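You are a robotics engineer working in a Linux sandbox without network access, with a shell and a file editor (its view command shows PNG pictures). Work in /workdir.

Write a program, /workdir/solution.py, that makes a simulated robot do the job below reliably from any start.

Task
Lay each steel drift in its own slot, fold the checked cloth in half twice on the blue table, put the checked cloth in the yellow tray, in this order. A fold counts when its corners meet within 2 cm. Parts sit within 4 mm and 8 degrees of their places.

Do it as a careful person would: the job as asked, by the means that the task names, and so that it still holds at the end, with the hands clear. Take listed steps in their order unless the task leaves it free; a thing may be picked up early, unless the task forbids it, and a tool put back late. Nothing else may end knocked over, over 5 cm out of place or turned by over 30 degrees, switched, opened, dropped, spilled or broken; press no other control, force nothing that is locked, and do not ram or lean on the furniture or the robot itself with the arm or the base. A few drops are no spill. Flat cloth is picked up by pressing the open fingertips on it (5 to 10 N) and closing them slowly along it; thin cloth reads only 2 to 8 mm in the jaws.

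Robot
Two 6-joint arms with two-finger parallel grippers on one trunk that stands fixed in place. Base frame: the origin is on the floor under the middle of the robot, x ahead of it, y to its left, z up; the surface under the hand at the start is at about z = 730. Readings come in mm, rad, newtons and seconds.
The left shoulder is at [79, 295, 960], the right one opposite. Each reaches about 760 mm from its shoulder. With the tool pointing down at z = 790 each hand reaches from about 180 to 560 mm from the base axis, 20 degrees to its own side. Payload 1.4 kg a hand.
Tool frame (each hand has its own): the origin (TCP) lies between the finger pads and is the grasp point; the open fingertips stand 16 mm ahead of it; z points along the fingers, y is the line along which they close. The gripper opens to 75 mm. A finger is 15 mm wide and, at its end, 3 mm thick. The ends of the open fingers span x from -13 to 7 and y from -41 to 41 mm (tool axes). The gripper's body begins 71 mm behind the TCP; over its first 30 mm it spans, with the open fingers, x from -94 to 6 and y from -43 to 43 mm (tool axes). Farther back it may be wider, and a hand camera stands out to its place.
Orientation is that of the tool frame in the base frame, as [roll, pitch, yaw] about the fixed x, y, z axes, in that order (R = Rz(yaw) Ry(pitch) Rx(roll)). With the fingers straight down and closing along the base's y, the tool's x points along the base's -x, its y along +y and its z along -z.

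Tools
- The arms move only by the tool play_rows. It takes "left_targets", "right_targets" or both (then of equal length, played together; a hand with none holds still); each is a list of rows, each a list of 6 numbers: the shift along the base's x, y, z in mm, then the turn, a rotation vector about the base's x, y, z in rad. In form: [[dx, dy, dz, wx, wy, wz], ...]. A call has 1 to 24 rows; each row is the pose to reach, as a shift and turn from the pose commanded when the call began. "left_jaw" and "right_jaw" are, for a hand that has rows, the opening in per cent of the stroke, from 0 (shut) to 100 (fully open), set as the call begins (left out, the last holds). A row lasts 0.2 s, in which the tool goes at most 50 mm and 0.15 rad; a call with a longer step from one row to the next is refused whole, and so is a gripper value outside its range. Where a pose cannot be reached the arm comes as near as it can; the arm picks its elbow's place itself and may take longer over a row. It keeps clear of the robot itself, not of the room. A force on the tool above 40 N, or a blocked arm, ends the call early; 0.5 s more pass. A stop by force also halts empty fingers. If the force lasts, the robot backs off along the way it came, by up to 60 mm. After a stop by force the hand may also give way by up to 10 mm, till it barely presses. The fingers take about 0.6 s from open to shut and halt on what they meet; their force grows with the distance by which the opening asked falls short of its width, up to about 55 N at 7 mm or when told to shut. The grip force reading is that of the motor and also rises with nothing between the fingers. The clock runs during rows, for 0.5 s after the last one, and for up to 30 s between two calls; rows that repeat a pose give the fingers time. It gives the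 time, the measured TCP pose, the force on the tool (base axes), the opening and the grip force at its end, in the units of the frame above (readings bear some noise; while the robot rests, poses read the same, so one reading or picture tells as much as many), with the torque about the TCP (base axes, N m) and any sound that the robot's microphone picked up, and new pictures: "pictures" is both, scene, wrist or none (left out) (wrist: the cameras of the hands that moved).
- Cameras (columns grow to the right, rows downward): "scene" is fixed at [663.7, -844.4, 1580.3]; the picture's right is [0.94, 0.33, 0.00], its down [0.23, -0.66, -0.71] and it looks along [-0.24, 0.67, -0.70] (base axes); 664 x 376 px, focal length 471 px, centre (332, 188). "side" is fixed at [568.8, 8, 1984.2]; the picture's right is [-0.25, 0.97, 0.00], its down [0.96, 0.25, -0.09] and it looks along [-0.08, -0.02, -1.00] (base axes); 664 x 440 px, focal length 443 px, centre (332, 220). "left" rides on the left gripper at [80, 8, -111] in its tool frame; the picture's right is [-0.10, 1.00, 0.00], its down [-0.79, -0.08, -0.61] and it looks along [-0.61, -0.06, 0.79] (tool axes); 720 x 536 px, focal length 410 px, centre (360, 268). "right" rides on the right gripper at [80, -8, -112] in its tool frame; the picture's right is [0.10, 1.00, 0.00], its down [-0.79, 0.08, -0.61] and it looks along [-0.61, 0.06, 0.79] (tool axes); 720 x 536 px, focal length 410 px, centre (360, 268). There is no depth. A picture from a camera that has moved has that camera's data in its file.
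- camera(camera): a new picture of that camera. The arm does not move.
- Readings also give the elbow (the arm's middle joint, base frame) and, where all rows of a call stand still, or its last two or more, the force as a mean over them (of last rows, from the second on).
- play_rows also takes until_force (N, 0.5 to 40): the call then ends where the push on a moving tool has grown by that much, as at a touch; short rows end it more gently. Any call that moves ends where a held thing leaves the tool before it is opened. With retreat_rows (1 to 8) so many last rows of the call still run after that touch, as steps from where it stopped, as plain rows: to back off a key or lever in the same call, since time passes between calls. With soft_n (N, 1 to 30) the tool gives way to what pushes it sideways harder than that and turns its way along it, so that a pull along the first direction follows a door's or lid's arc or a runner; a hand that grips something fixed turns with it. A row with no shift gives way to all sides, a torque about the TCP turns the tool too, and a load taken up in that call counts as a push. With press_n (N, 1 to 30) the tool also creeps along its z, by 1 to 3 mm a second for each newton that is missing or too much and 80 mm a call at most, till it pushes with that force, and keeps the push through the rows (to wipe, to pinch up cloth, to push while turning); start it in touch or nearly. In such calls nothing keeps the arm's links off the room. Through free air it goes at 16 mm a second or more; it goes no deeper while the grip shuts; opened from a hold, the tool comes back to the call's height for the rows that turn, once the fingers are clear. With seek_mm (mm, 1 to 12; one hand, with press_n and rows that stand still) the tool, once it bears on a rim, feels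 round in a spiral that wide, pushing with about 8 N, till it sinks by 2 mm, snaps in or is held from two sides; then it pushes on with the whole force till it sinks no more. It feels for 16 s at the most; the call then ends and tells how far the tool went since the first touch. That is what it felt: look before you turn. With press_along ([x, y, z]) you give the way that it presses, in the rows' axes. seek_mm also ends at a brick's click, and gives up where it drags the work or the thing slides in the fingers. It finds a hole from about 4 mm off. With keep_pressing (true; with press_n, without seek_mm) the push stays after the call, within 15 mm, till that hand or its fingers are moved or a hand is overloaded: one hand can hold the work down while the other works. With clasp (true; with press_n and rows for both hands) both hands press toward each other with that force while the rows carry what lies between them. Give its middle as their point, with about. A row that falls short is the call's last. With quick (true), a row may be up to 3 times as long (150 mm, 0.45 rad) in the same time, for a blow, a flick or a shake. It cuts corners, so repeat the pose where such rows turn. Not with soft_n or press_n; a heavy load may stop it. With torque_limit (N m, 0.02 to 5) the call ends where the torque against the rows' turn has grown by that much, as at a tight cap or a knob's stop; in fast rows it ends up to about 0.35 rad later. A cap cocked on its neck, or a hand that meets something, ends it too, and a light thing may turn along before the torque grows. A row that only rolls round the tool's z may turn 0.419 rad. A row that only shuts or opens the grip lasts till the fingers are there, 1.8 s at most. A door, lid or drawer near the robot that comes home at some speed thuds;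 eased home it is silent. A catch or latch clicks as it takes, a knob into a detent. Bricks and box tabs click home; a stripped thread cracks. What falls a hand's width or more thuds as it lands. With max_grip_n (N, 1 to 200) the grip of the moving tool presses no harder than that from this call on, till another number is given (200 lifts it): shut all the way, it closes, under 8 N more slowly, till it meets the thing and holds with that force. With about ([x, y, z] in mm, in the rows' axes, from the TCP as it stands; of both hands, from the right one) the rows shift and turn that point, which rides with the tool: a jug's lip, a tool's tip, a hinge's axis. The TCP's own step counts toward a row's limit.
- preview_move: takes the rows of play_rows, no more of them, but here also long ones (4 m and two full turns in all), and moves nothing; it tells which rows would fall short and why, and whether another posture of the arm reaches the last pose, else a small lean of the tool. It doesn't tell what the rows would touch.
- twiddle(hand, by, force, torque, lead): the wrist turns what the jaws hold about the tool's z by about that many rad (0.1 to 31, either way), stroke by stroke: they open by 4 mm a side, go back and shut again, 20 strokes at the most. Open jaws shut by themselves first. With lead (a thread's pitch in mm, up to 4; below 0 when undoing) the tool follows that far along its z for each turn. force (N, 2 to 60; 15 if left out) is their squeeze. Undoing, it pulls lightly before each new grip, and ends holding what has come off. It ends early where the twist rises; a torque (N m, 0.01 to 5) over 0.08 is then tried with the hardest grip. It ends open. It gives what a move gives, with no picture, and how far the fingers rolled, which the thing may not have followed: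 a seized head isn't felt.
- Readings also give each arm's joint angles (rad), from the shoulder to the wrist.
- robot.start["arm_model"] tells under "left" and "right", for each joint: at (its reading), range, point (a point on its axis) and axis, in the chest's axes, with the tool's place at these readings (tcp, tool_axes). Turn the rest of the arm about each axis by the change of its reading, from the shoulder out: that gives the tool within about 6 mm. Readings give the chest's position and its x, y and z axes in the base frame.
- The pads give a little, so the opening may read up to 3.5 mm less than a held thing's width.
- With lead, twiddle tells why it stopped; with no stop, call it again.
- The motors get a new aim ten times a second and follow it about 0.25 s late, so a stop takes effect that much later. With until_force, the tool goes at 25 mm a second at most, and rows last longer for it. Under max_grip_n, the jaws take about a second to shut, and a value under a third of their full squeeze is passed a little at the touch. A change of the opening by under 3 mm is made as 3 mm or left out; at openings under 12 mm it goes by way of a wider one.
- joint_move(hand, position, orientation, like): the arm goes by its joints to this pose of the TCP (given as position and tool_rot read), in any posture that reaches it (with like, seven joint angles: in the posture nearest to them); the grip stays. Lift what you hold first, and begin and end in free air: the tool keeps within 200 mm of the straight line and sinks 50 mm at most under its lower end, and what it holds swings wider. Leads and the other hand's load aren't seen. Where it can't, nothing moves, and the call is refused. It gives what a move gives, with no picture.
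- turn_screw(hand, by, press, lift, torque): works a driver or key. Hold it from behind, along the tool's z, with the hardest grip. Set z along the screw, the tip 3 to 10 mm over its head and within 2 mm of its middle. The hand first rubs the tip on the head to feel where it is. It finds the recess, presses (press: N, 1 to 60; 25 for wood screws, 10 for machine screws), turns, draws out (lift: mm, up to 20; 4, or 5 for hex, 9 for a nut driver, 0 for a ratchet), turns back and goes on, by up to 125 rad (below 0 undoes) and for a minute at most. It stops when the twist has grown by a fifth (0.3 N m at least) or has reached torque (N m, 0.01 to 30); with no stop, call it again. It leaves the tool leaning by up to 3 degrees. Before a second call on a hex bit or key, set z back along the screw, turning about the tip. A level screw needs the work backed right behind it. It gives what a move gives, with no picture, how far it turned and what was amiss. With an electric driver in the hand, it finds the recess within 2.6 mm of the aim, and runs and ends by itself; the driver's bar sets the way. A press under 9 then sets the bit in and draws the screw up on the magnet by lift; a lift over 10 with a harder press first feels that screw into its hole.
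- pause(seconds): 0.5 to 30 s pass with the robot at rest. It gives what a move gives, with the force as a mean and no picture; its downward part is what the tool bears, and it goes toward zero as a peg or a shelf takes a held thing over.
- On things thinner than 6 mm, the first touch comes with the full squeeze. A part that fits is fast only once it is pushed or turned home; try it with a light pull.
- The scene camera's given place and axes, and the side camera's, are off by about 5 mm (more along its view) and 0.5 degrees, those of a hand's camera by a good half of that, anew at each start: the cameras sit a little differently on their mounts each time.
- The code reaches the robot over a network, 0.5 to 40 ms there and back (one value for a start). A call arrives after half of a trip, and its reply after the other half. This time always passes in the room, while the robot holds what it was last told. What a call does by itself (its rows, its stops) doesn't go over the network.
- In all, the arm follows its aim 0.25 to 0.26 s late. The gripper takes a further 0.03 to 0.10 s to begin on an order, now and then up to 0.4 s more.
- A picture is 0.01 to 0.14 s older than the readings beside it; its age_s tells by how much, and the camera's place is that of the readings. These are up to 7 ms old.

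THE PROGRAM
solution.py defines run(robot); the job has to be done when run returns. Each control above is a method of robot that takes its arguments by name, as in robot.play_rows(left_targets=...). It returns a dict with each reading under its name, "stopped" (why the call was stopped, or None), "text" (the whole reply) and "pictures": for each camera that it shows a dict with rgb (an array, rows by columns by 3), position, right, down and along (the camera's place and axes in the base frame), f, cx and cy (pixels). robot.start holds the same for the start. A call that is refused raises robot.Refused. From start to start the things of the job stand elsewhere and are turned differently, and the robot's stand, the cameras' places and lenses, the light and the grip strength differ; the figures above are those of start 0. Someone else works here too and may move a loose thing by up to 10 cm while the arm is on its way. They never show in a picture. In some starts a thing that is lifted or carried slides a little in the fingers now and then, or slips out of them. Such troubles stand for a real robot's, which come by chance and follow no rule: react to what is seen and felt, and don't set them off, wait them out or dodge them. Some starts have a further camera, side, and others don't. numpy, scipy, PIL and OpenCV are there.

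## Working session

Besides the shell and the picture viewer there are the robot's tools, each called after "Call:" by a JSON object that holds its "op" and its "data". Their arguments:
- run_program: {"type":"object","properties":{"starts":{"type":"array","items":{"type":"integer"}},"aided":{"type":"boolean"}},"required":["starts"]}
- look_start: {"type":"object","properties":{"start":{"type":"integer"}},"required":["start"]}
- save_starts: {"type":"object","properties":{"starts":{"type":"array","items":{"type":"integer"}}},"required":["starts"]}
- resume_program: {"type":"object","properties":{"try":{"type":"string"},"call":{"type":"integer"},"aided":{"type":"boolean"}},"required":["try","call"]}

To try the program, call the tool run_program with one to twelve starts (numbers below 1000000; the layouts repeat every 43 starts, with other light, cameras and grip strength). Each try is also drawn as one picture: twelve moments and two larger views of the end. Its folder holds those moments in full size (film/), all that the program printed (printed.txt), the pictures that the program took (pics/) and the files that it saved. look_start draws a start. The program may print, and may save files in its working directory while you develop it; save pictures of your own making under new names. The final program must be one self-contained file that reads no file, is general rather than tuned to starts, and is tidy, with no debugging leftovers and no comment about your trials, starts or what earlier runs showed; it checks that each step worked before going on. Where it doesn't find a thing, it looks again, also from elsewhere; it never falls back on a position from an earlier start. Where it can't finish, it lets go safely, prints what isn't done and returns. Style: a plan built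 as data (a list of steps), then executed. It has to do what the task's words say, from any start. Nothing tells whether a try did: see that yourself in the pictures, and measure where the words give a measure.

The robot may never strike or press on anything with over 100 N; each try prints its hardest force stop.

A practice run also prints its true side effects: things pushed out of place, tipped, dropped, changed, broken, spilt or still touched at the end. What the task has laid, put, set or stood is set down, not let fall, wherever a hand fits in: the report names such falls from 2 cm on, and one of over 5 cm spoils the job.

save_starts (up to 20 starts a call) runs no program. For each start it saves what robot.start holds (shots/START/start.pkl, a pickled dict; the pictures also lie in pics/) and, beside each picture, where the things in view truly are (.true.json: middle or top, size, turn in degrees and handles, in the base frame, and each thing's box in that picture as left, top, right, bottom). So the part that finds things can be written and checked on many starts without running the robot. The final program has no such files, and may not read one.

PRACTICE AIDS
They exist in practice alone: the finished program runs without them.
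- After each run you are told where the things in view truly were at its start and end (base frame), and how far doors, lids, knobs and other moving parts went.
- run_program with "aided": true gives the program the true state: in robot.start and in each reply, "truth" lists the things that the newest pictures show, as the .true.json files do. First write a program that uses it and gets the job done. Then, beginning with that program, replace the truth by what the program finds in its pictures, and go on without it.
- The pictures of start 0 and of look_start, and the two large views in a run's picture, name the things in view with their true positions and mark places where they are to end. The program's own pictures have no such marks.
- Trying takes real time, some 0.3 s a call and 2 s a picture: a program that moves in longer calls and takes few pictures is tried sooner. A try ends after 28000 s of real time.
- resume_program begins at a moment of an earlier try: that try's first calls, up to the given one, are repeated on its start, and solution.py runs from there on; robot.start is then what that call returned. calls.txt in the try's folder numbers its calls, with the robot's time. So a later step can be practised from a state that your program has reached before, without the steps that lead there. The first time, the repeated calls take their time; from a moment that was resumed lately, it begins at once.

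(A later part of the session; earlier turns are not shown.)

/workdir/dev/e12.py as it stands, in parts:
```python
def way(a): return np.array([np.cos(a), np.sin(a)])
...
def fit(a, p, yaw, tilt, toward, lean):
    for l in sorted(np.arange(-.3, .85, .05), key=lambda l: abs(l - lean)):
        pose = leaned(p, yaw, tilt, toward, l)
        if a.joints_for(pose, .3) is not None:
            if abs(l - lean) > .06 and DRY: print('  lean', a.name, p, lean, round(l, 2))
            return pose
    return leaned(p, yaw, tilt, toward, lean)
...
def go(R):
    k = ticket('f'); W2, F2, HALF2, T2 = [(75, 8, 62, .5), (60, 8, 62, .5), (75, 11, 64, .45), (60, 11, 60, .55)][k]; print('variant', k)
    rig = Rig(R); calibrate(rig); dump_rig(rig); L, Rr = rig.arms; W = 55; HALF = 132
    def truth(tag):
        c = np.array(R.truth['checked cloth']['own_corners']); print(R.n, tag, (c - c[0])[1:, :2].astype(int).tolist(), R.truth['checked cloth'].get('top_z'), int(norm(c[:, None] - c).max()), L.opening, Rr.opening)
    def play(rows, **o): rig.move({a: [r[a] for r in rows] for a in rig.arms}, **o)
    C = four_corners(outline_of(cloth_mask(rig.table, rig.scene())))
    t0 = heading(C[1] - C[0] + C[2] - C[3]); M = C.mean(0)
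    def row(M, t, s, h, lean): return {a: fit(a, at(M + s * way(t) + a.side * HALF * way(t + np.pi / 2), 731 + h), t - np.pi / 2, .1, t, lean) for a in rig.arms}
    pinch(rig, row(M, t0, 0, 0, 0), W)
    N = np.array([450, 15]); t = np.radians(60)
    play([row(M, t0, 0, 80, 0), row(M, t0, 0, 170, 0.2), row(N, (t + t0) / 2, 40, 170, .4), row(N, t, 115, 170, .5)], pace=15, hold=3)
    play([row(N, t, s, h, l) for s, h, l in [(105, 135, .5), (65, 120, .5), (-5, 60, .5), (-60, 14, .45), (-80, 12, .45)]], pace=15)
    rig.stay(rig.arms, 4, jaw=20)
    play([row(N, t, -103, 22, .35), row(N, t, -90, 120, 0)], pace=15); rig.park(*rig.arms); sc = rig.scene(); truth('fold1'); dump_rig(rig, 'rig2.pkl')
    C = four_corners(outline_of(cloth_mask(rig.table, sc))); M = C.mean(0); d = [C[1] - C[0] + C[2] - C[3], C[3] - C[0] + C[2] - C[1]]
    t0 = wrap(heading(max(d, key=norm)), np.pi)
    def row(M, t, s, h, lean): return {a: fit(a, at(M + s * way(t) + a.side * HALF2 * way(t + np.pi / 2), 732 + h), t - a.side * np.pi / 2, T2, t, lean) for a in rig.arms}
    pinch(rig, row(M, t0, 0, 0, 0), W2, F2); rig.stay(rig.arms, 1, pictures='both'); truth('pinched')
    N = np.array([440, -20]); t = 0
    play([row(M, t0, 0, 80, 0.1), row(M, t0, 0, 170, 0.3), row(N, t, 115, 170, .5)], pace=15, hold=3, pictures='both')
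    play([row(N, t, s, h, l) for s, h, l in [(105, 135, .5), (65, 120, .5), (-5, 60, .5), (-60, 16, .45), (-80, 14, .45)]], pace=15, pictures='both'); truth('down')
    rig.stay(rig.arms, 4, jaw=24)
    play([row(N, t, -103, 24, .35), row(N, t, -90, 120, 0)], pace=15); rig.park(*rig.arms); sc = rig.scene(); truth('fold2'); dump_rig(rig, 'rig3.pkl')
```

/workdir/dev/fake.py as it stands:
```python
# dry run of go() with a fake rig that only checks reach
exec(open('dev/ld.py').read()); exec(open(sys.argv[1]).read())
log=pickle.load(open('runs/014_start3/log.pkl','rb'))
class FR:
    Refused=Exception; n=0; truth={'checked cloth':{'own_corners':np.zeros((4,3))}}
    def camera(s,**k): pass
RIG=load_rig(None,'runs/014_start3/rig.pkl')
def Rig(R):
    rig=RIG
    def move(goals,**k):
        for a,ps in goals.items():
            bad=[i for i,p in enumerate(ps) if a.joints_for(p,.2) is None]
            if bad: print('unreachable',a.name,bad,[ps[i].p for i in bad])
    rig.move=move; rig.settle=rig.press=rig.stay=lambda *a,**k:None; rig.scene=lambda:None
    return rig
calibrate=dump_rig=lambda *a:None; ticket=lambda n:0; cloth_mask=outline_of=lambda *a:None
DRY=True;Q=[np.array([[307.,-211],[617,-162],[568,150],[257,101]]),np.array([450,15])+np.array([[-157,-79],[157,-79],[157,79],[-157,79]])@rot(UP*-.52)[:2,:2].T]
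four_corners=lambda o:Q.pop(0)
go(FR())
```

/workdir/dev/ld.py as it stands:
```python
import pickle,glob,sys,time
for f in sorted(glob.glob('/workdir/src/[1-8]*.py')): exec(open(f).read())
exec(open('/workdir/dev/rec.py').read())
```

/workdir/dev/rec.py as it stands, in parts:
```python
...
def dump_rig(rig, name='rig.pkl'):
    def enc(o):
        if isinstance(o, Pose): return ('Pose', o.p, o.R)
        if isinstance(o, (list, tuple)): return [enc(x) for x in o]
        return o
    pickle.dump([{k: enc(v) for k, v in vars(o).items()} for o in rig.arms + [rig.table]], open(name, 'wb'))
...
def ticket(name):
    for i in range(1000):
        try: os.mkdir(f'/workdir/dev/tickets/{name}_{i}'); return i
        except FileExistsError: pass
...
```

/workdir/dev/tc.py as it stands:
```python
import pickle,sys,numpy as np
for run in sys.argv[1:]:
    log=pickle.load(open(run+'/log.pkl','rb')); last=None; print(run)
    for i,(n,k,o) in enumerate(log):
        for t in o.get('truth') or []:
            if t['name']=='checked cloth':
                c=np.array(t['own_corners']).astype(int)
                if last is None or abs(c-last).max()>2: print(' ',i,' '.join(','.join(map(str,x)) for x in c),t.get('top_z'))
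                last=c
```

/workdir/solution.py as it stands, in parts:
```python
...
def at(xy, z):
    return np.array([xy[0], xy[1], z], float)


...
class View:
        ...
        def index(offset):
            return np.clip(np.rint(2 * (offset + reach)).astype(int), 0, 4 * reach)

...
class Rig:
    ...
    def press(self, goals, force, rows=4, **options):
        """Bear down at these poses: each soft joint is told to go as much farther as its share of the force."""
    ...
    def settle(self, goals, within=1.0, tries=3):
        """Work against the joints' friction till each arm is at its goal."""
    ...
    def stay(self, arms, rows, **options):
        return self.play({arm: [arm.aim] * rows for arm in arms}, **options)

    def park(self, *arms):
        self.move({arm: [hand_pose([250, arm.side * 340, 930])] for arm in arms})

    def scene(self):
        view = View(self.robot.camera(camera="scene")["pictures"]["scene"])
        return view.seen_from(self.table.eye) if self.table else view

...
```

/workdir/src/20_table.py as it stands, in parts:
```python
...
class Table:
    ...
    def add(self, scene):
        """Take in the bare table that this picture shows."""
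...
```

View /workdir/dev/m1.png

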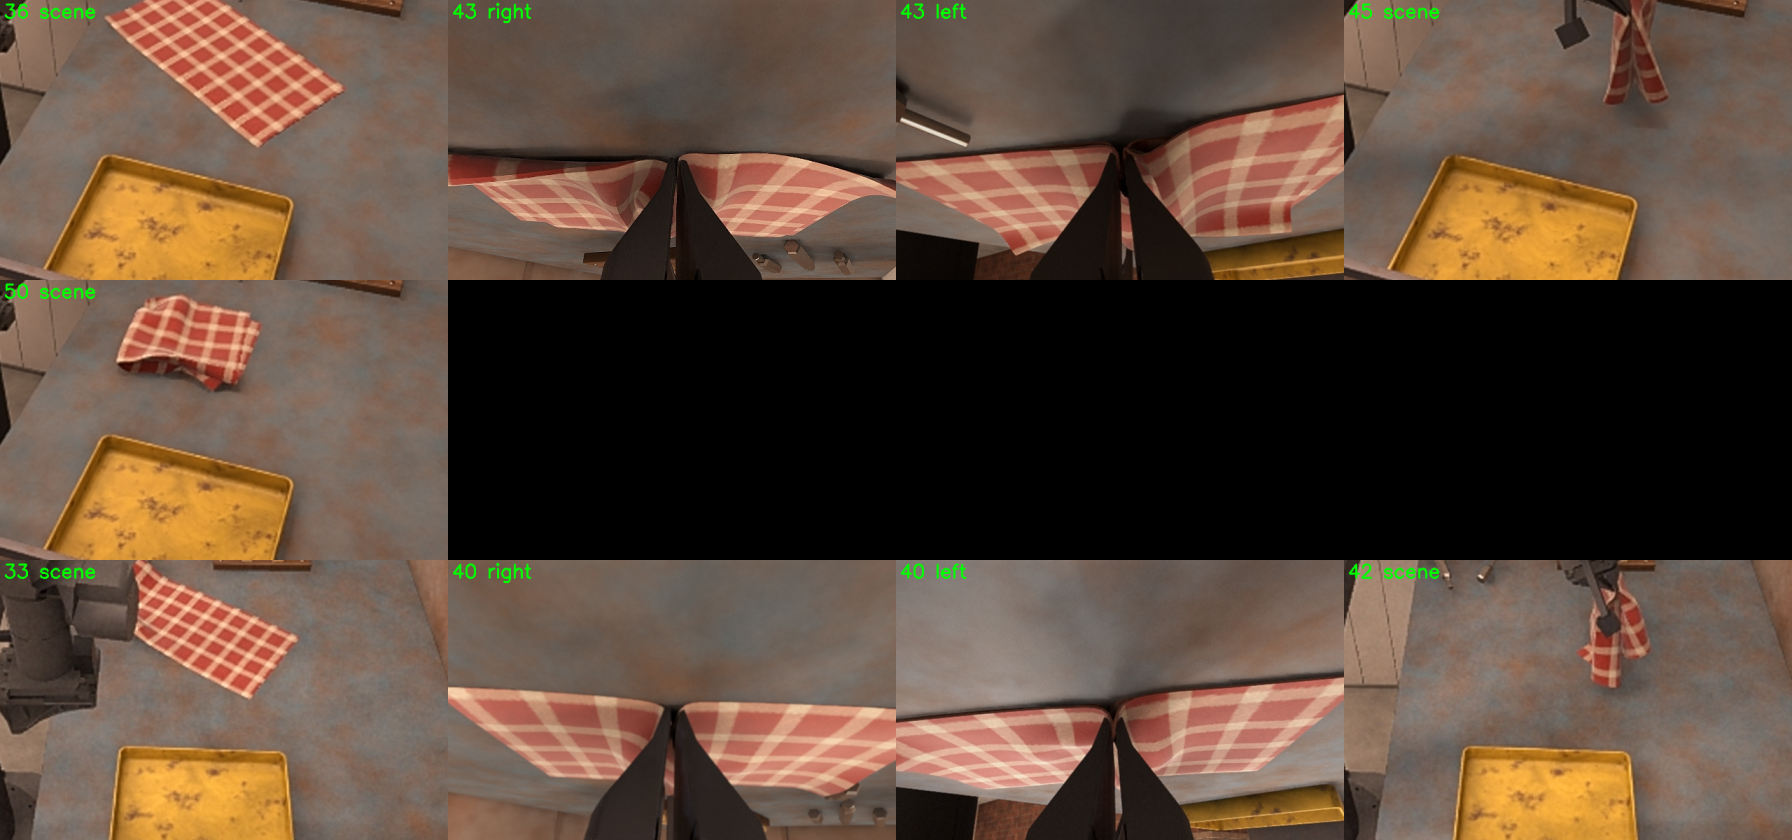

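```bash
cd /workdir && python3 dev/tc.py runs/017_start3 runs/017_start50 | grep -v '^  0'; python3 - <<'E'
import pickle,cv2,numpy as np
ims=[]
for run,idx in(('017_start3',(45,46)),('017_start50',(42,43))):
    log=pickle.load(open(f'runs/{run}/log.pkl','rb'))
    for i in idx: print(i,log[i][2]['left_position'],log[i][2]['right_position'])
    i=idx[0]
    ims+=[log[i][2]['pictures'][c]['rgb'][:440,60:660,::-1] for c in('left','right')]
cv2.imwrite('dev/m1.png',cv2.resize(np.hstack(ims),None,fx=.7,fy=.7,interpolation=cv2.INTER_AREA))
E
```

```text
runs/017_start3
  29 277,108,731 328,-208,731 594,-166,731 546,150,731 750.0
  30 376,168,761 568,-80,762 590,-66,767 392,178,767 918.0
  31 358,192,759 632,38,761 649,62,770 370,208,766 915.0
  32 343,167,731 613,-3,731 616,2,732 346,170,732 762.0
  42 366,153,731 597,15,731 582,47,731 380,152,732 761.0
  44 522,64,751 533,57,751 529,76,772 525,76,772 921.0
  45 536,55,752 541,49,753 535,67,774 532,67,775 921.0
  46 485,62,731 489,59,731 467,79,731 455,69,731 773.0
  47 487,61,731 491,58,731 470,78,731 457,68,731 768.0
runs/017_start50
  26 309,119,731 330,-200,731 601,-184,731 583,134,731 751.0
  27 431,186,764 560,-103,761 587,-91,767 434,186,770 918.0
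  28 387,224,764 646,41,764 666,66,775 392,223,771 916.0
  29 361,169,752 625,0,731 628,3,733 364,167,764 764.0
  37 363,170,750 625,4,731 628,7,733 366,168,764 764.0
  39 384,163,738 612,17,731 614,19,733 385,164,741 758.0
  41 494,-14,731 547,-2,737 563,52,774 521,54,731 921.0
  42 517,-30,731 569,-14,736 568,49,779 544,48,732 921.0
  43 486,-38,731 523,-12,764 481,58,738 450,23,731 767.0
45 [528.3, 49.2, 918.1] [536.9, -92.4, 915.1]
46 [337.7, 41.7, 767.3] [342.1, -92.8, 761.0]
42 [544.2, 43.9, 922.7] [553.2, -88.6, 917.0]
43 [347.6, 40.3, 766.4] [359.3, -89.6, 761.9]
```

View /workdir/dev/m1.png

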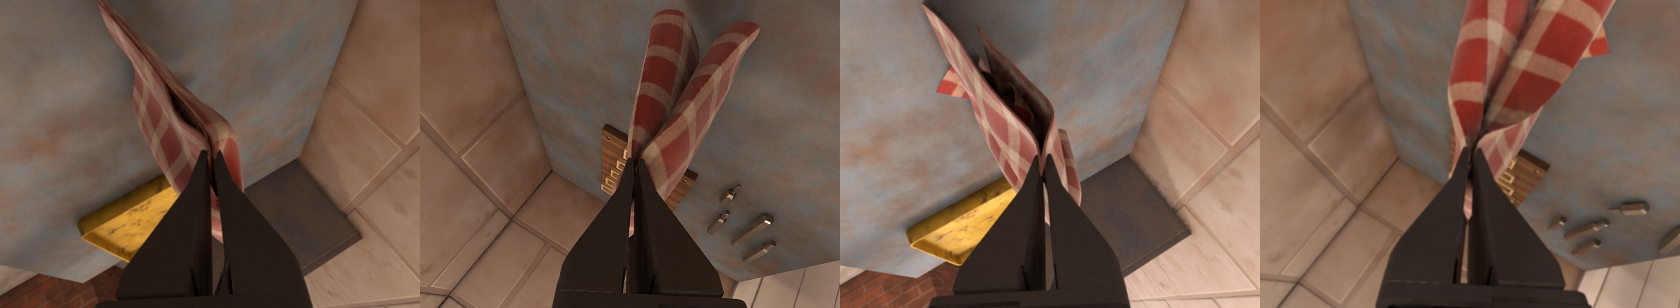

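```bash
cd /workdir && python3 - <<'E'
s=open('dev/e12.py').read()
a=s.index("    def row(M, t, s, h, lean): return {a: fit(a, at(M + s * way(t) + a.side * HALF2")
s=s[:a]+'''    def row(M, t, s, h, lean): return {a: fit(a, at(M + s * way(t) + a.side * 63 * way(t + np.pi / 2), 731 + h), t - a.side * np.pi / 2, .47, t, lean) for a in rig.arms}
    u = np.sort((C - M) @ way(t0)); u0 = u[:2].mean() - 9 + W2 / 2
    play([row(M, t0, u0, 70, 0), row(M, t0, u0, 25, 0)], jaw=W2); low = row(M, t0, u0, 10, 0); play([low], hold=1); rig.settle(low, 1.5, 2)
    rig.press(row(M, t0, u0, 0, 0), F2); rig.stay(rig.arms, 1, pictures='wrist')
    rig.press(row(M, t0, u0 + SH, 0, 0), F2, rows=3, jaw=0, max_grip_n=60); rig.stay(rig.arms, 3, pictures='both'); truth('pinched')
    play([row(M, t0, u0 + SH, 30, 0), row(M, t0, u0 + SH + 20, 70, 0)], pace=15, pictures='both'); truth('lifted')
    e = u[2:].mean(); s0 = u0 + SH
    play([row(M, t0, s0 + (e - 35 - s0) * f, h, 0) for f, h in ((.3, 115), (.5, 125), (.7, 95), (.88, 45), (1, 16))], pace=15, pictures='both'); truth('down')
    rig.stay(rig.arms, 4, jaw=20)
    play([row(M, t0, e + 15, 12, 0), row(M, t0, e + 25, 40, 0), row(M, t0, e, 120, 0)], pace=12); rig.park(*rig.arms); sc = rig.scene(); truth('fold2'); dump_rig(rig, 'rig3.pkl')
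'''
s=s.replace("ticket('f'); W2, F2, HALF2, T2 = [(75, 8, 62, .5), (60, 8, 62, .5), (75, 11, 64, .45), (60, 11, 60, .55)][k]","ticket('g'); W2, F2, SH = [(60, 5, 0), (60, 5, 28), (52, 8, 25), (70, 8, 30)][k]")
s=s.replace("N = np.array([450, 15])","N = np.array([460, 25])").replace("np.arange(-.3, .85, .05)","np.arange(-.3, 1, .05)")
open('dev/e13.py','w').write(s)
E
cat src/[1-6]*.py dev/rec.py dev/e13.py > solution.py; sed -i 's/\[450,15\]/[460,25]/' dev/fake.py; python3 dev/fake.py dev/e13.py | grep -v '^0'
```

```text
variant 0
  lean right [631.82  58.59 901.  ] 0.5 0.85
  lean right [626.82  49.93 866.  ] 0.5 0.75
  lean right [606.82  15.29 851.  ] 0.5 0.6
  lean left [305.68  21.72 743.  ] 0.45 0.35
  lean left [570.31  34.44 776.  ] 0 0.1
  lean left [597.18  19.05 747.  ] 0 0.25
  lean left [640.57  -5.79 743.  ] 0 0.45
  lean left [649.25 -10.76 771.  ] 0 0.5
  lean left [627.55   1.66 851.  ] 0 0.45
```

Call:
{"op": "run_program", "data": {"starts": [3,46,7,50], "aided": true}}

```text
start 3: the program ran to its end; ended at 108 s after 50 calls; force stops 0; side effects: none; picture: runs/018_start3/film.png
truly, at the start (base frame, mm): long drift middle [367.0, 248.0, 738.0], turned 93.0 degrees; medium drift middle [320.0, 302.0, 738.0], turned -84.0 degrees; short drift middle [415.0, 275.0, 738.0], turned -85.0 degrees; stubby drift middle [533.0, 467.0, 738.0], turned -60.0 degrees; tiny drift middle [438.0, 168.0, 738.0], turned -88.0 degrees; checked cloth middle [435.0, -31.0, 731.0], its own corners [[257.0, 101.0, 731.0], [307.0, -211.0, 731.0], [617.0, -162.0, 731.0], [568.0, 150.0, 731.0]], 100% lying open; blue table top [545.0, 35.0, 730.0], turned -90.0 degrees; yellow tray top [479.0, -329.0, 734.0], turned -90.0 degrees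; yellow tray middle [479.0, -329.0, 745.0], turned -90.0 degrees
truly, at the end (base frame, mm): long drift middle [368.0, 248.0, 738.0], turned 96.0 degrees; medium drift middle [320.0, 302.0, 738.0], turned -84.0 degrees; short drift middle [415.0, 275.0, 738.0], turned -85.0 degrees; stubby drift middle [533.0, 467.0, 738.0], turned -60.0 degrees; tiny drift middle [438.0, 168.0, 738.0], turned -88.0 degrees; checked cloth middle [523.0, -10.0, 737.0], its own corners [[484.0, 40.0, 749.0], [633.0, -5.0, 731.0], [636.0, -1.0, 734.0], [491.0, 34.0, 760.0]], 27% lying open; blue table top [545.0, 35.0, 730.0], turned -90.0 degrees; yellow tray top [479.0, -329.0, 734.0], turned -90.0 degrees; yellow tray middle [479.0, -329.0, 745.0], turned -90.0 degrees
variant 1
  REACH 32
  REACH 34
36 fold1 [[268, -165], [271, -160], [-1, 1]] 747.0 316 20.5 19.8
44 pinched [[264, -164], [266, -160], [20, -48]] 751.0 310 0.0 5.9
45 lifted [[283, -122], [285, -117], [2, 1]] 820.0 308 0.0 5.6
46 down [[154, -36], [157, -32], [8, -5]] 770.0 161 0.0 5.6
50 fold2 [[149, -45], [152, -41], [7, -6]] 762.0 158 20.1 19.8

start 46: the program ran to its end; ended at 109 s after 48 calls; force stops 0; side effects: none; picture: runs/018_start46/film.png
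truly, at the start (base frame, mm): long drift middle [367.0, 248.0, 738.0], turned 93.0 degrees; medium drift middle [320.0, 302.0, 738.0], turned -84.0 degrees; short drift middle [415.0, 275.0, 738.0], turned -85.0 degrees; stubby drift middle [533.0, 467.0, 738.0], turned -60.0 degrees; tiny drift middle [438.0, 168.0, 738.0], turned -88.0 degrees; checked cloth middle [435.0, -31.0, 731.0], its own corners [[257.0, 101.0, 731.0], [307.0, -211.0, 731.0], [617.0, -162.0, 731.0], [568.0, 150.0, 731.0]], 100% lying open; blue table top [545.0, 35.0, 730.0], turned -90.0 degrees; yellow tray top [479.0, -329.0, 734.0], turned -90.0 degrees; yellow tray middle [479.0, -329.0, 745.0], turned -90.0 degrees
truly, at the end (base frame, mm): long drift middle [367.0, 248.0, 738.0], turned 93.0 degrees; medium drift middle [320.0, 302.0, 738.0], turned -84.0 degrees; short drift middle [415.0, 275.0, 738.0], turned -85.0 degrees; stubby drift middle [533.0, 467.0, 738.0], turned -60.0 degrees; tiny drift middle [438.0, 168.0, 738.0], turned -88.0 degrees; checked cloth middle [554.0, -26.0, 737.0], its own corners [[633.0, -11.0, 748.0], [619.0, -43.0, 731.0], [652.0, -17.0, 731.0], [671.0, -48.0, 735.0]], 27% lying open; blue table top [545.0, 35.0, 730.0], turned -90.0 degrees; yellow tray top [479.0, -329.0, 734.0], turned -90.0 degrees; yellow tray middle [479.0, -329.0, 745.0], turned -90.0 degrees
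variant 3
  REACH 30
34 fold1 [[238, -194], [265, -160], [-1, 4]] 752.0 312 19.8 19.8
42 pinched [[200, -160], [224, -124], [1, 3]] 760.0 257 4.5 4.0
43 lifted [[180, -150], [204, -114], [1, 3]] 825.0 243 4.2 3.8
44 down [[11, -34], [35, 1], [0, 4]] 773.0 42 4.2 3.8
48 fold2 [[-14, -32], [19, -6], [38, -37]] 759.0 54 20.2 19.8

start 7: the program ran to its end; ended at 111 s after 50 calls; force stops 0; side effects: none; picture: runs/018_start7/film.png
truly, at the start (base frame, mm): long drift middle [369.0, 307.0, 738.0], turned -93.0 degrees; medium drift middle [327.0, 388.0, 738.0], turned 93.0 degrees; short drift middle [294.0, 167.0, 738.0], turned -71.0 degrees; stubby drift middle [411.0, 354.0, 738.0], turned 89.0 degrees; tiny drift middle [372.0, 166.0, 738.0], turned 68.0 degrees; checked cloth middle [448.0, -38.0, 731.0], its own corners [[283.0, 110.0, 731.0], [303.0, -205.0, 731.0], [616.0, -186.0, 731.0], [598.0, 129.0, 731.0]], 100% lying open; blue table top [545.0, 35.0, 730.0], turned -90.0 degrees; yellow tray top [461.0, -355.0, 734.0], turned -92.0 degrees; yellow tray middle [461.0, -355.0, 745.0], turned -92.0 degrees
truly, at the end (base frame, mm): long drift middle [369.0, 307.0, 738.0], turned -93.0 degrees; medium drift middle [327.0, 388.0, 738.0], turned 93.0 degrees; short drift middle [294.0, 167.0, 738.0], turned -71.0 degrees; stubby drift middle [411.0, 354.0, 738.0], turned 89.0 degrees; tiny drift middle [639.0, 4.0, 738.0], turned 51.0 degrees; checked cloth middle [573.0, -56.0, 736.0], its own corners [[638.0, -31.0, 753.0], [688.0, -76.0, 731.0], [692.0, -73.0, 733.0], [667.0, -46.0, 734.0]], 30% lying open; blue table top [545.0, 35.0, 730.0], turned -90.0 degrees; yellow tray top [461.0, -355.0, 734.0], turned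 -92.0 degrees; yellow tray middle [461.0, -355.0, 745.0], turned -92.0 degrees
variant 2
  REACH 32
  REACH 34
36 fold1 [[260, -162], [265, -158], [1, 1]] 761.0 309 20.3 20.3
44 pinched [[236, -139], [240, -135], [3, 5]] 757.0 275 16.8 1.8
45 lifted [[212, -132], [216, -128], [3, 3]] 821.0 261 16.1 1.8
46 down [[75, -30], [78, -25], [3, 4]] 771.0 86 16.4 1.8
50 fold2 [[50, -45], [54, -42], [29, -15]] 761.0 71 20.3 19.9

start 50: the program ran to its end; ended at 115 s after 47 calls; force stops 0; side effects: none; picture: runs/018_start50/film.png
truly, at the start (base frame, mm): long drift middle [369.0, 307.0, 738.0], turned -93.0 degrees; medium drift middle [327.0, 388.0, 738.0], turned 93.0 degrees; short drift middle [294.0, 167.0, 738.0], turned -71.0 degrees; stubby drift middle [411.0, 354.0, 738.0], turned 89.0 degrees; tiny drift middle [372.0, 166.0, 738.0], turned 68.0 degrees; checked cloth middle [448.0, -38.0, 731.0], its own corners [[283.0, 110.0, 731.0], [303.0, -205.0, 731.0], [616.0, -186.0, 731.0], [598.0, 129.0, 731.0]], 100% lying open; blue table top [545.0, 35.0, 730.0], turned -90.0 degrees; yellow tray top [461.0, -355.0, 734.0], turned -92.0 degrees; yellow tray middle [461.0, -355.0, 745.0], turned -92.0 degrees
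truly, at the end (base frame, mm): long drift middle [369.0, 307.0, 738.0], turned -93.0 degrees; medium drift middle [327.0, 388.0, 738.0], turned 93.0 degrees; short drift middle [294.0, 167.0, 738.0], turned -71.0 degrees; stubby drift middle [411.0, 354.0, 738.0], turned 89.0 degrees; tiny drift middle [372.0, 164.0, 738.0], turned 67.0 degrees; checked cloth middle [486.0, -46.0, 743.0], its own corners [[358.0, -47.0, 731.0], [560.0, -55.0, 731.0], [592.0, -37.0, 731.0], [424.0, 1.0, 734.0]], 27% lying open; blue table top [545.0, 35.0, 730.0], turned -90.0 degrees; yellow tray top [461.0, -355.0, 734.0], turned -92.0 degrees; yellow tray middle [461.0, -355.0, 745.0], turned -92.0 degrees
variant 0
  REACH 31
33 fold1 [[200, -223], [264, -184], [1, -17]] 766.0 322 20.3 19.9
41 pinched [[224, -208], [257, -188], [2, -13]] 762.0 318 0.0 2.3
42 lifted [[237, -169], [268, -150], [6, -11]] 819.0 307 0.0 2.3
43 down [[202, -8], [234, 10], [66, 46]] 788.0 234 0.0 2.3
47 fold2 [[202, -8], [234, 10], [66, 48]] 789.0 234 19.9 20.3
```

```bash
cd /workdir && python3 - <<'E'
import pickle,cv2,numpy as np
rows=[]
for run,i in(('018_start3',44),('018_start46',42),('018_start50',41)):
    log=pickle.load(open(f'runs/{run}/log.pkl','rb'))
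    ims=[log[j][2]['pictures'][c]['rgb'][60:400,110:610,::-1] for j,c in((i-2,'left'),(i,'left'),(i+1,'left'),(i-2,'right'),(i,'right'))]
    rows.append(np.hstack(ims))
cv2.imwrite('dev/m1.png',cv2.resize(np.vstack(rows),None,fx=.65,fy=.65,interpolation=cv2.INTER_AREA))
E
```

```text
(no output)
```

View /workdir/dev/m1.png

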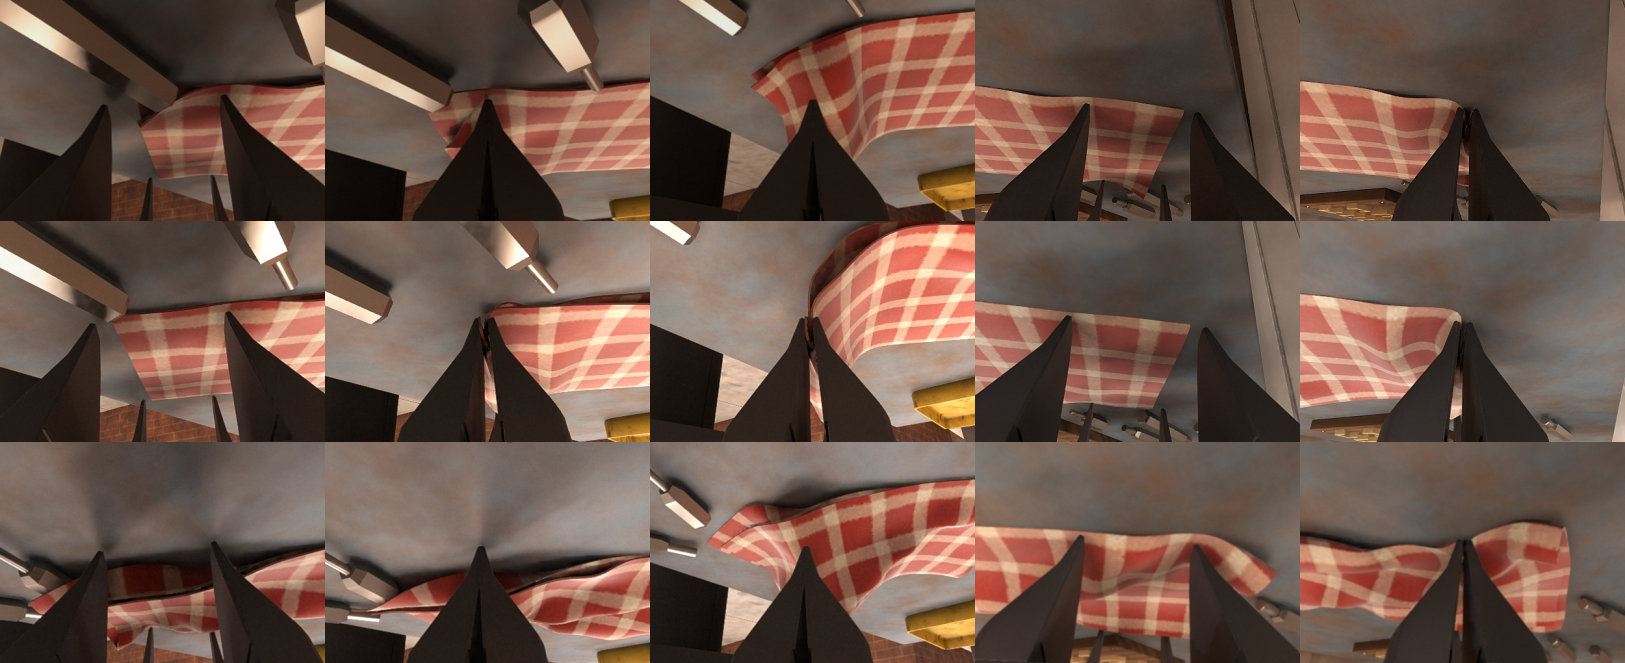

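```bash
cd /workdir && sed -n 1,40p dev/t10.py | cut -c1-220; echo -----; sed -n 1,45p dev/t9.py | cut -c1-220; python3 - <<'E'
import pickle,cv2,numpy as np
log=pickle.load(open('runs/016_start27/log.pkl','rb'))
ims=[o['pictures']['left']['rgb'][:,:,::-1] for n,k,o in log[1:14] if 'left' in o.get('pictures',{})]
print(len(ims))
while len(ims)<6: ims.append(ims[0]*0)
cv2.imwrite('dev/m1.png',cv2.resize(np.vstack([np.hstack(ims[:3]),np.hstack(ims[3:6])]),None,fx=.7,fy=.7,interpolation=cv2.INTER_AREA))
E
```

```text
import sys,pickle,time; exec(open('src/10_geom.py').read())
sys.path.insert(0,'dev'); from edge import measure
np.set_printoptions(suppress=True,precision=2,linewidth=200)
LEN={'tiny':62,'stubby':84,'short':106,'medium':128,'long':150}
ANG=np.arange(6)*np.pi/3
def model(L,g,r,eye):
    R,c,s0,tp,s1,pin=g
    xs=[-L/2,-L/2+c,L/2-pin-tp,L/2-pin]; sc=[s0,1,1,s1]
    V=np.array([[[x,R*s*np.cos(a),R*s*np.sin(a)] for a in ANG] for x,s in zip(xs,sc)])
    Nn=np.cross(np.roll(V[:-1],-1,1)-V[:-1],V[1:]-V[:-1]); front=((eye-V[:-1])*Nn).sum(-1)>0
    front=np.vstack([[eye[0]<xs[0]]*6,front,[eye[0]>xs[3]]*6])
    E=[];vis=[]
    for k in range(6):
        for i in range(4): E.append([V[i,k],V[i,(k+1)%6]]); vis.append(front[i,k]|front[i+1,k])
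        for i in range(3):
            p=pieces(V[i,k],V[i+1,k],(V[i+1,k,0]-V[i,k,0])/(round((L-35)/14) if i==1 else 1)); E+=list(p); vis+=[front[i+1,k]|front[i+1,k-1]]*len(p)
    a=np.arctan2(eye[2],eye[1])
    ring=lambda x,b: np.array([x,r*np.cos(a+b),r*np.sin(a+b)])
    for b in(-np.pi/2,np.pi/2): p=pieces(ring(xs[3]+3,b),ring(L/2,b),(pin-3)/2); E+=list(p); vis+=[True]*len(p)
    for k in range(8): E.append([ring(L/2,k*np.pi/4),ring(L/2,(k+1)*np.pi/4)]); vis.append(eye[0]>L/2 or k in(0,1,6,7))
    return np.array(E),np.array(vis)
g=np.array([9.24,3,.8,8,.65,24]); rr=np.array([2,2.75,3.5,4.25,5.])
obs=[]
for run in ('runs/006_start26','runs/006_start1'):
  log=pickle.load(open(run+'/log.pkl','rb')); st,D=pickle.load(open(run+'/poses.pkl','rb'))
  T={t['name'].split()[0]:t for t in log[4][2]['truth'] if 'drift' in t['name']}
  for t in log[0][2]['truth']:
      if 'drift' in t['name']: T[t['name'].split()[0]]=t
  for d in D:
    if d['h']!='left' or d['i'] in(9,21): continue
    v=View(log[d['i']][2]['pictures']['left']); v.pose=Pose(d['tp'],d['tR'])
    for p in [np.array([[248,208],[280,240],[280,536],[0,536],[0,400],[50,400]]),np.array([[462,192],[448,215],[465,400],[700,420],[650,330]]),np.array([[0,395],[720,385],[720,536],[0,536]])]: fill(v.hidden,p)
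    v.hidden=cv2.dilate(v.hidden,disk(8))
    for j,(n,L) in enumerate(LEN.items()):
        P0=flat_pose(T[n]['centre'],np.radians(T[n]['yaw']))
        if not v.shows(P0([[-L/2,0,0],[0,0,0],[L/2,0,0]])).all() or norm(P0.p-v.pose.p)>330: continue
        bp=lambda x: P0.moved(np.r_[x[0],x[1],0,0,0,x[2]])
        def ol(x):
            E,vis=model(L,g,rr[j],bp(x).inv()(v.pose.p)); E=E[vis]; return E,np.zeros(len(E))
        x,C,e,f=fit_edges(v,ol,lambda x,e:v.project(bp(x)(e)),[6,6,.04])
-----
import sys,pickle,time; exec(open('src/10_geom.py').read())
np.set_printoptions(suppress=True,precision=2,linewidth=200)
LEN=[62,84,106,128,150]
def brackets(g):
    floor,h,t,w,pitch,gap,cl=g
    E=[];B=[]
    for i,L in enumerate(LEN):
        y=(i-2)*pitch; e=L/2+cl
        for s in(-1,1):
            P=np.array([(gap/2,-w/2-t),(e+t,-w/2-t),(e+t,w/2+t),(gap/2,w/2+t),(gap/2,w/2),(e,w/2),(e,-w/2),(gap/2,-w/2)])*[s,1]+[0,y]
            for k in range(8):
                a,b=P[k],P[(k+1)%8]; n=[1+i//2+(i>0),2,1+i//2+(i>0),1][k%4]
                for z in(floor,floor+h): E+=list(pieces(at(a,z),at(b,z),norm(a-b)/n))
                E.append(np.array([at(a,floor),at(a,floor+h)]))
            for q in([0,1,6,7],[1,2,5,6],[2,3,4,5]): B.append([at(P[k],z) for k in q for z in(floor,floor+h)])
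    return np.array(E),np.array(B)
def outline(v,pose,g):
    E,B=brackets(g); m=v.blank()
    for b in v.project(pose(B)): fill(m,b)
    s=v.project(pose(E)); n=normals(s); mid=s.mean(1); mf=m.astype(np.float32)
    pol=sample(mf,mid+1.8*n)-sample(mf,mid-1.8*n)
    ok=(abs(pol)>0.95)&v.shows(pose(E)).all(1)&(norm(s[:,1]-s[:,0])>4)
    return np.nonzero(ok)[0],pol[ok]
V=np.array([[-49.3,1.89,-34.87],[-5.2,-.4,15.4],[5.42,.43,15.76],[6.21,2.39,15.83],[6.49,7.14,-11.96],[7.23,23.52,-52.97],[4.9,23.6,-61.3]])
run='runs/006_start26'
log=pickle.load(open(run+'/log.pkl','rb')); st,D=pickle.load(open(run+'/poses.pkl','rb'))
g=np.array([742,8,4,20.6,48.5,36,1.2]); board=flat_pose([591,237,0],0)
views=[]
for d in D:
    if d['h']!='left' or d['i'] in(9,21): continue
    v=View(log[d['i']][2]['pictures']['left']); v.pose=Pose(d['tp'],d['tR'])
    for p in [np.array([[248,208],[280,240],[280,536],[0,536],[0,400],[50,400]]),np.array([[462,192],[448,215],[465,400],[700,420],[650,330]]),np.array([[0,395],[720,385],[720,536],[0,536]])]: fill(v.hidden,p)
    v.hidden=cv2.dilate(v.hidden,disk(8))
    E,_=brackets(g)
    def bp(x): return board.moved(np.r_[x[0],x[1],0,0,0,x[2]])
    t0=time.time()
    x,C,e,f=fit_edges(v,lambda x:outline(v,bp(x),g),lambda x,e:v.project(bp(x)(E[e])),[6,6,.02])
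    print(d['i'],x,len(e),f.mean().round(2) if len(e) else 0,round(time.time()-t0,2))
    if len(e)>60 and f.mean()>.6: views.append(v); board=bp(x)
sys.path.insert(0,'dev'); from edge import measure
X=np.zeros((len(views),6))
for it in range(4):
    Ms=[]
    for v,x in zip(views,X):
        vv=v.seen_from(v.pose.moved(x)); e,pol=outline(vv,board,g); E,_=brackets(g)
5
```

View /workdir/dev/m1.png

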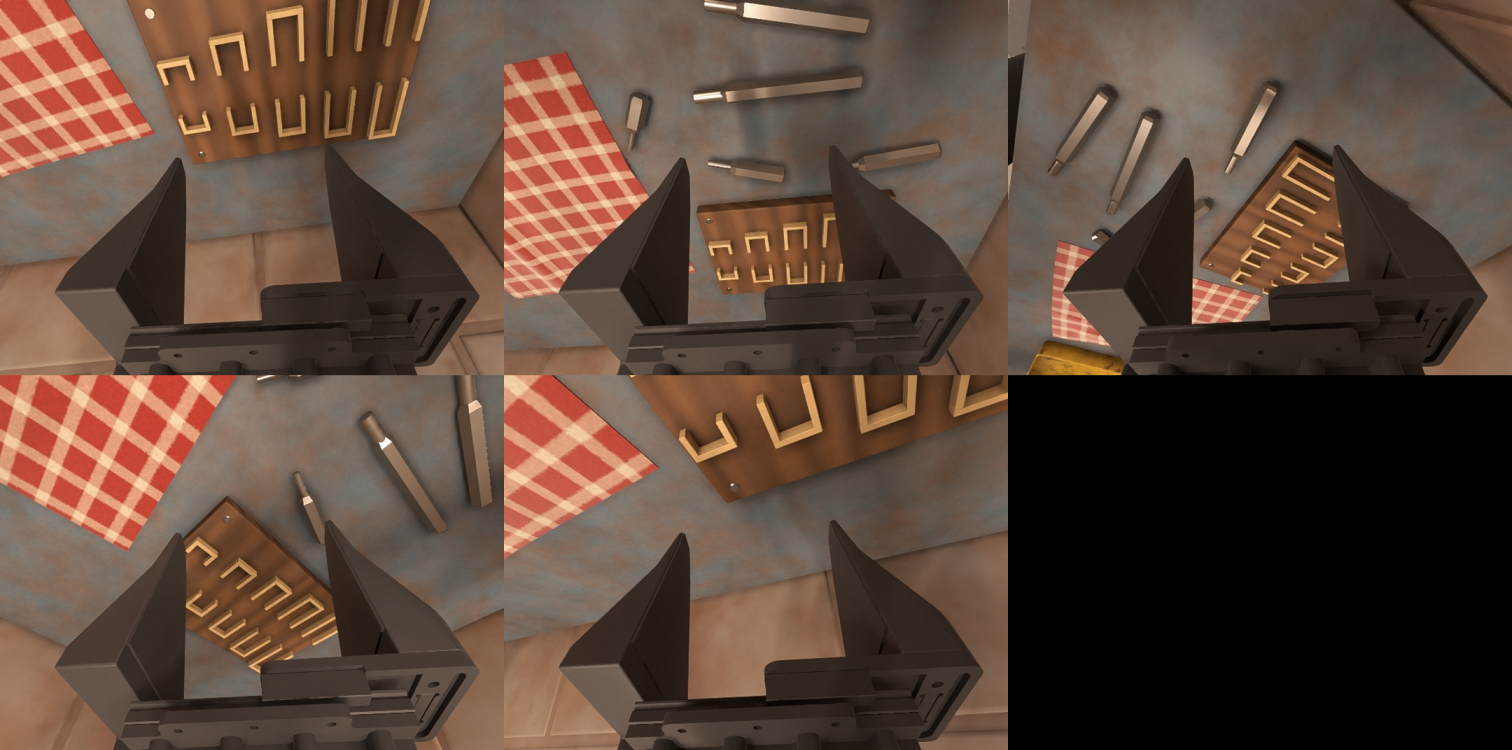

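```bash
cd /workdir && python3 - <<'E'
import json,numpy as np,glob
P=[];names=set();Y=[]
for s in range(43):
    T={}
    for f in glob.glob(f'shots/{s}/pics/*.true.json'):
        for t in json.load(open(f))['things']: T[t['name']]=t; names.add(t['name'])
    tb=np.array(T['blue table']['top'][:2])
    for n,t in T.items():
        if n.endswith('drift') and 'goal' not in n: P.append(np.r_[np.array(t['centre'][:2])-tb,t['centre'][:2],t['yaw']])
    if s==0: print({k:v for k,v in T['tiny drift'].items()})
P=np.array(P); print(names,len(P)); print(P.min(0),P.max(0))
print('beside board',P[P[:,0]>-70].astype(int).tolist())
print(np.histogram(P[:,4],np.arange(-180,181,15))[0])
E
python3 -c "
import json;print([k for k in json.load(open('/workdir/start0/pics/000_scene.json'))]);print(open('/workdir/shots/0/pics/000_scene.true.json').read()[-700:])"; ls start0 start0/pics
```

```text
{'name': 'tiny drift', 'centre': [458.0, 145.0, 738.0], 'size': [62.0, 18.0, 16.0], 'yaw': -45.0, 'tilt': 0, 'foot_top_z': [730.0, 746.0], 'box': [280, 194, 325, 244]}
{'long drift', 'tiny drift', 'blue table', 'short drift', 'stubby drift', 'medium drift', 'yellow tray', 'checked cloth'} 215
[-286.   96.  237.   50. -178.] [-12. 435. 552. 509. 179.]
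beside board [[-12, 432, 533, 467, -60], [-69, 341, 476, 326, -89], [-43, 435, 552, 370, -169], [-66, 424, 479, 509, 40], [-63, 166, 482, 251, 84], [-38, 421, 507, 406, -40]]
[ 8  4  2  4 11 42 43  8  2  4  3  4  6  1  2  3  8 19 20  8  4  2  5  2]
['position', 'right', 'down', 'along', 'f', 'cx', 'cy', 'age_s']
}, {"name": "checked cloth", "centre": [493.0, -95.0, 731.0], "corners": [[361.0, -270.0, 731.0], [673.0, -228.0, 731.0], [628.0, 84.0, 731.0], [316.0, 38.0, 731.0]], "top_z": 741.0, "own_corners": [[316.0, 38.0, 731.0], [361.0, -270.0, 731.0], [673.0, -228.0, 731.0], [628.0, 84.0, 731.0]], "lies_open": 1.0, "box": [295, 167, 440, 281]}, {"name": "blue table", "top": [545.0, -15.0, 730.0], "size": [1000.0, 580.0], "yaw": -90.0}, {"name": "yellow tray", "top": [422.0, -390.0, 734.0], "size": [219.0, 219.0], "yaw": -96.0}, {"name": "yellow tray", "centre": [422.0, -390.0, 745.0], "size": [225.0, 225.0, 30.0], "yaw": -96.0, "tilt": 0, "foot_top_z": [730.0, 760.0], "box": [227, 246, 369, 352]}]}
start0:
pics

start0/pics:
000_left.json
000_left.png
000_right.json
000_right.png
000_scene.json
000_scene.png
000_side.json
000_side.png
```

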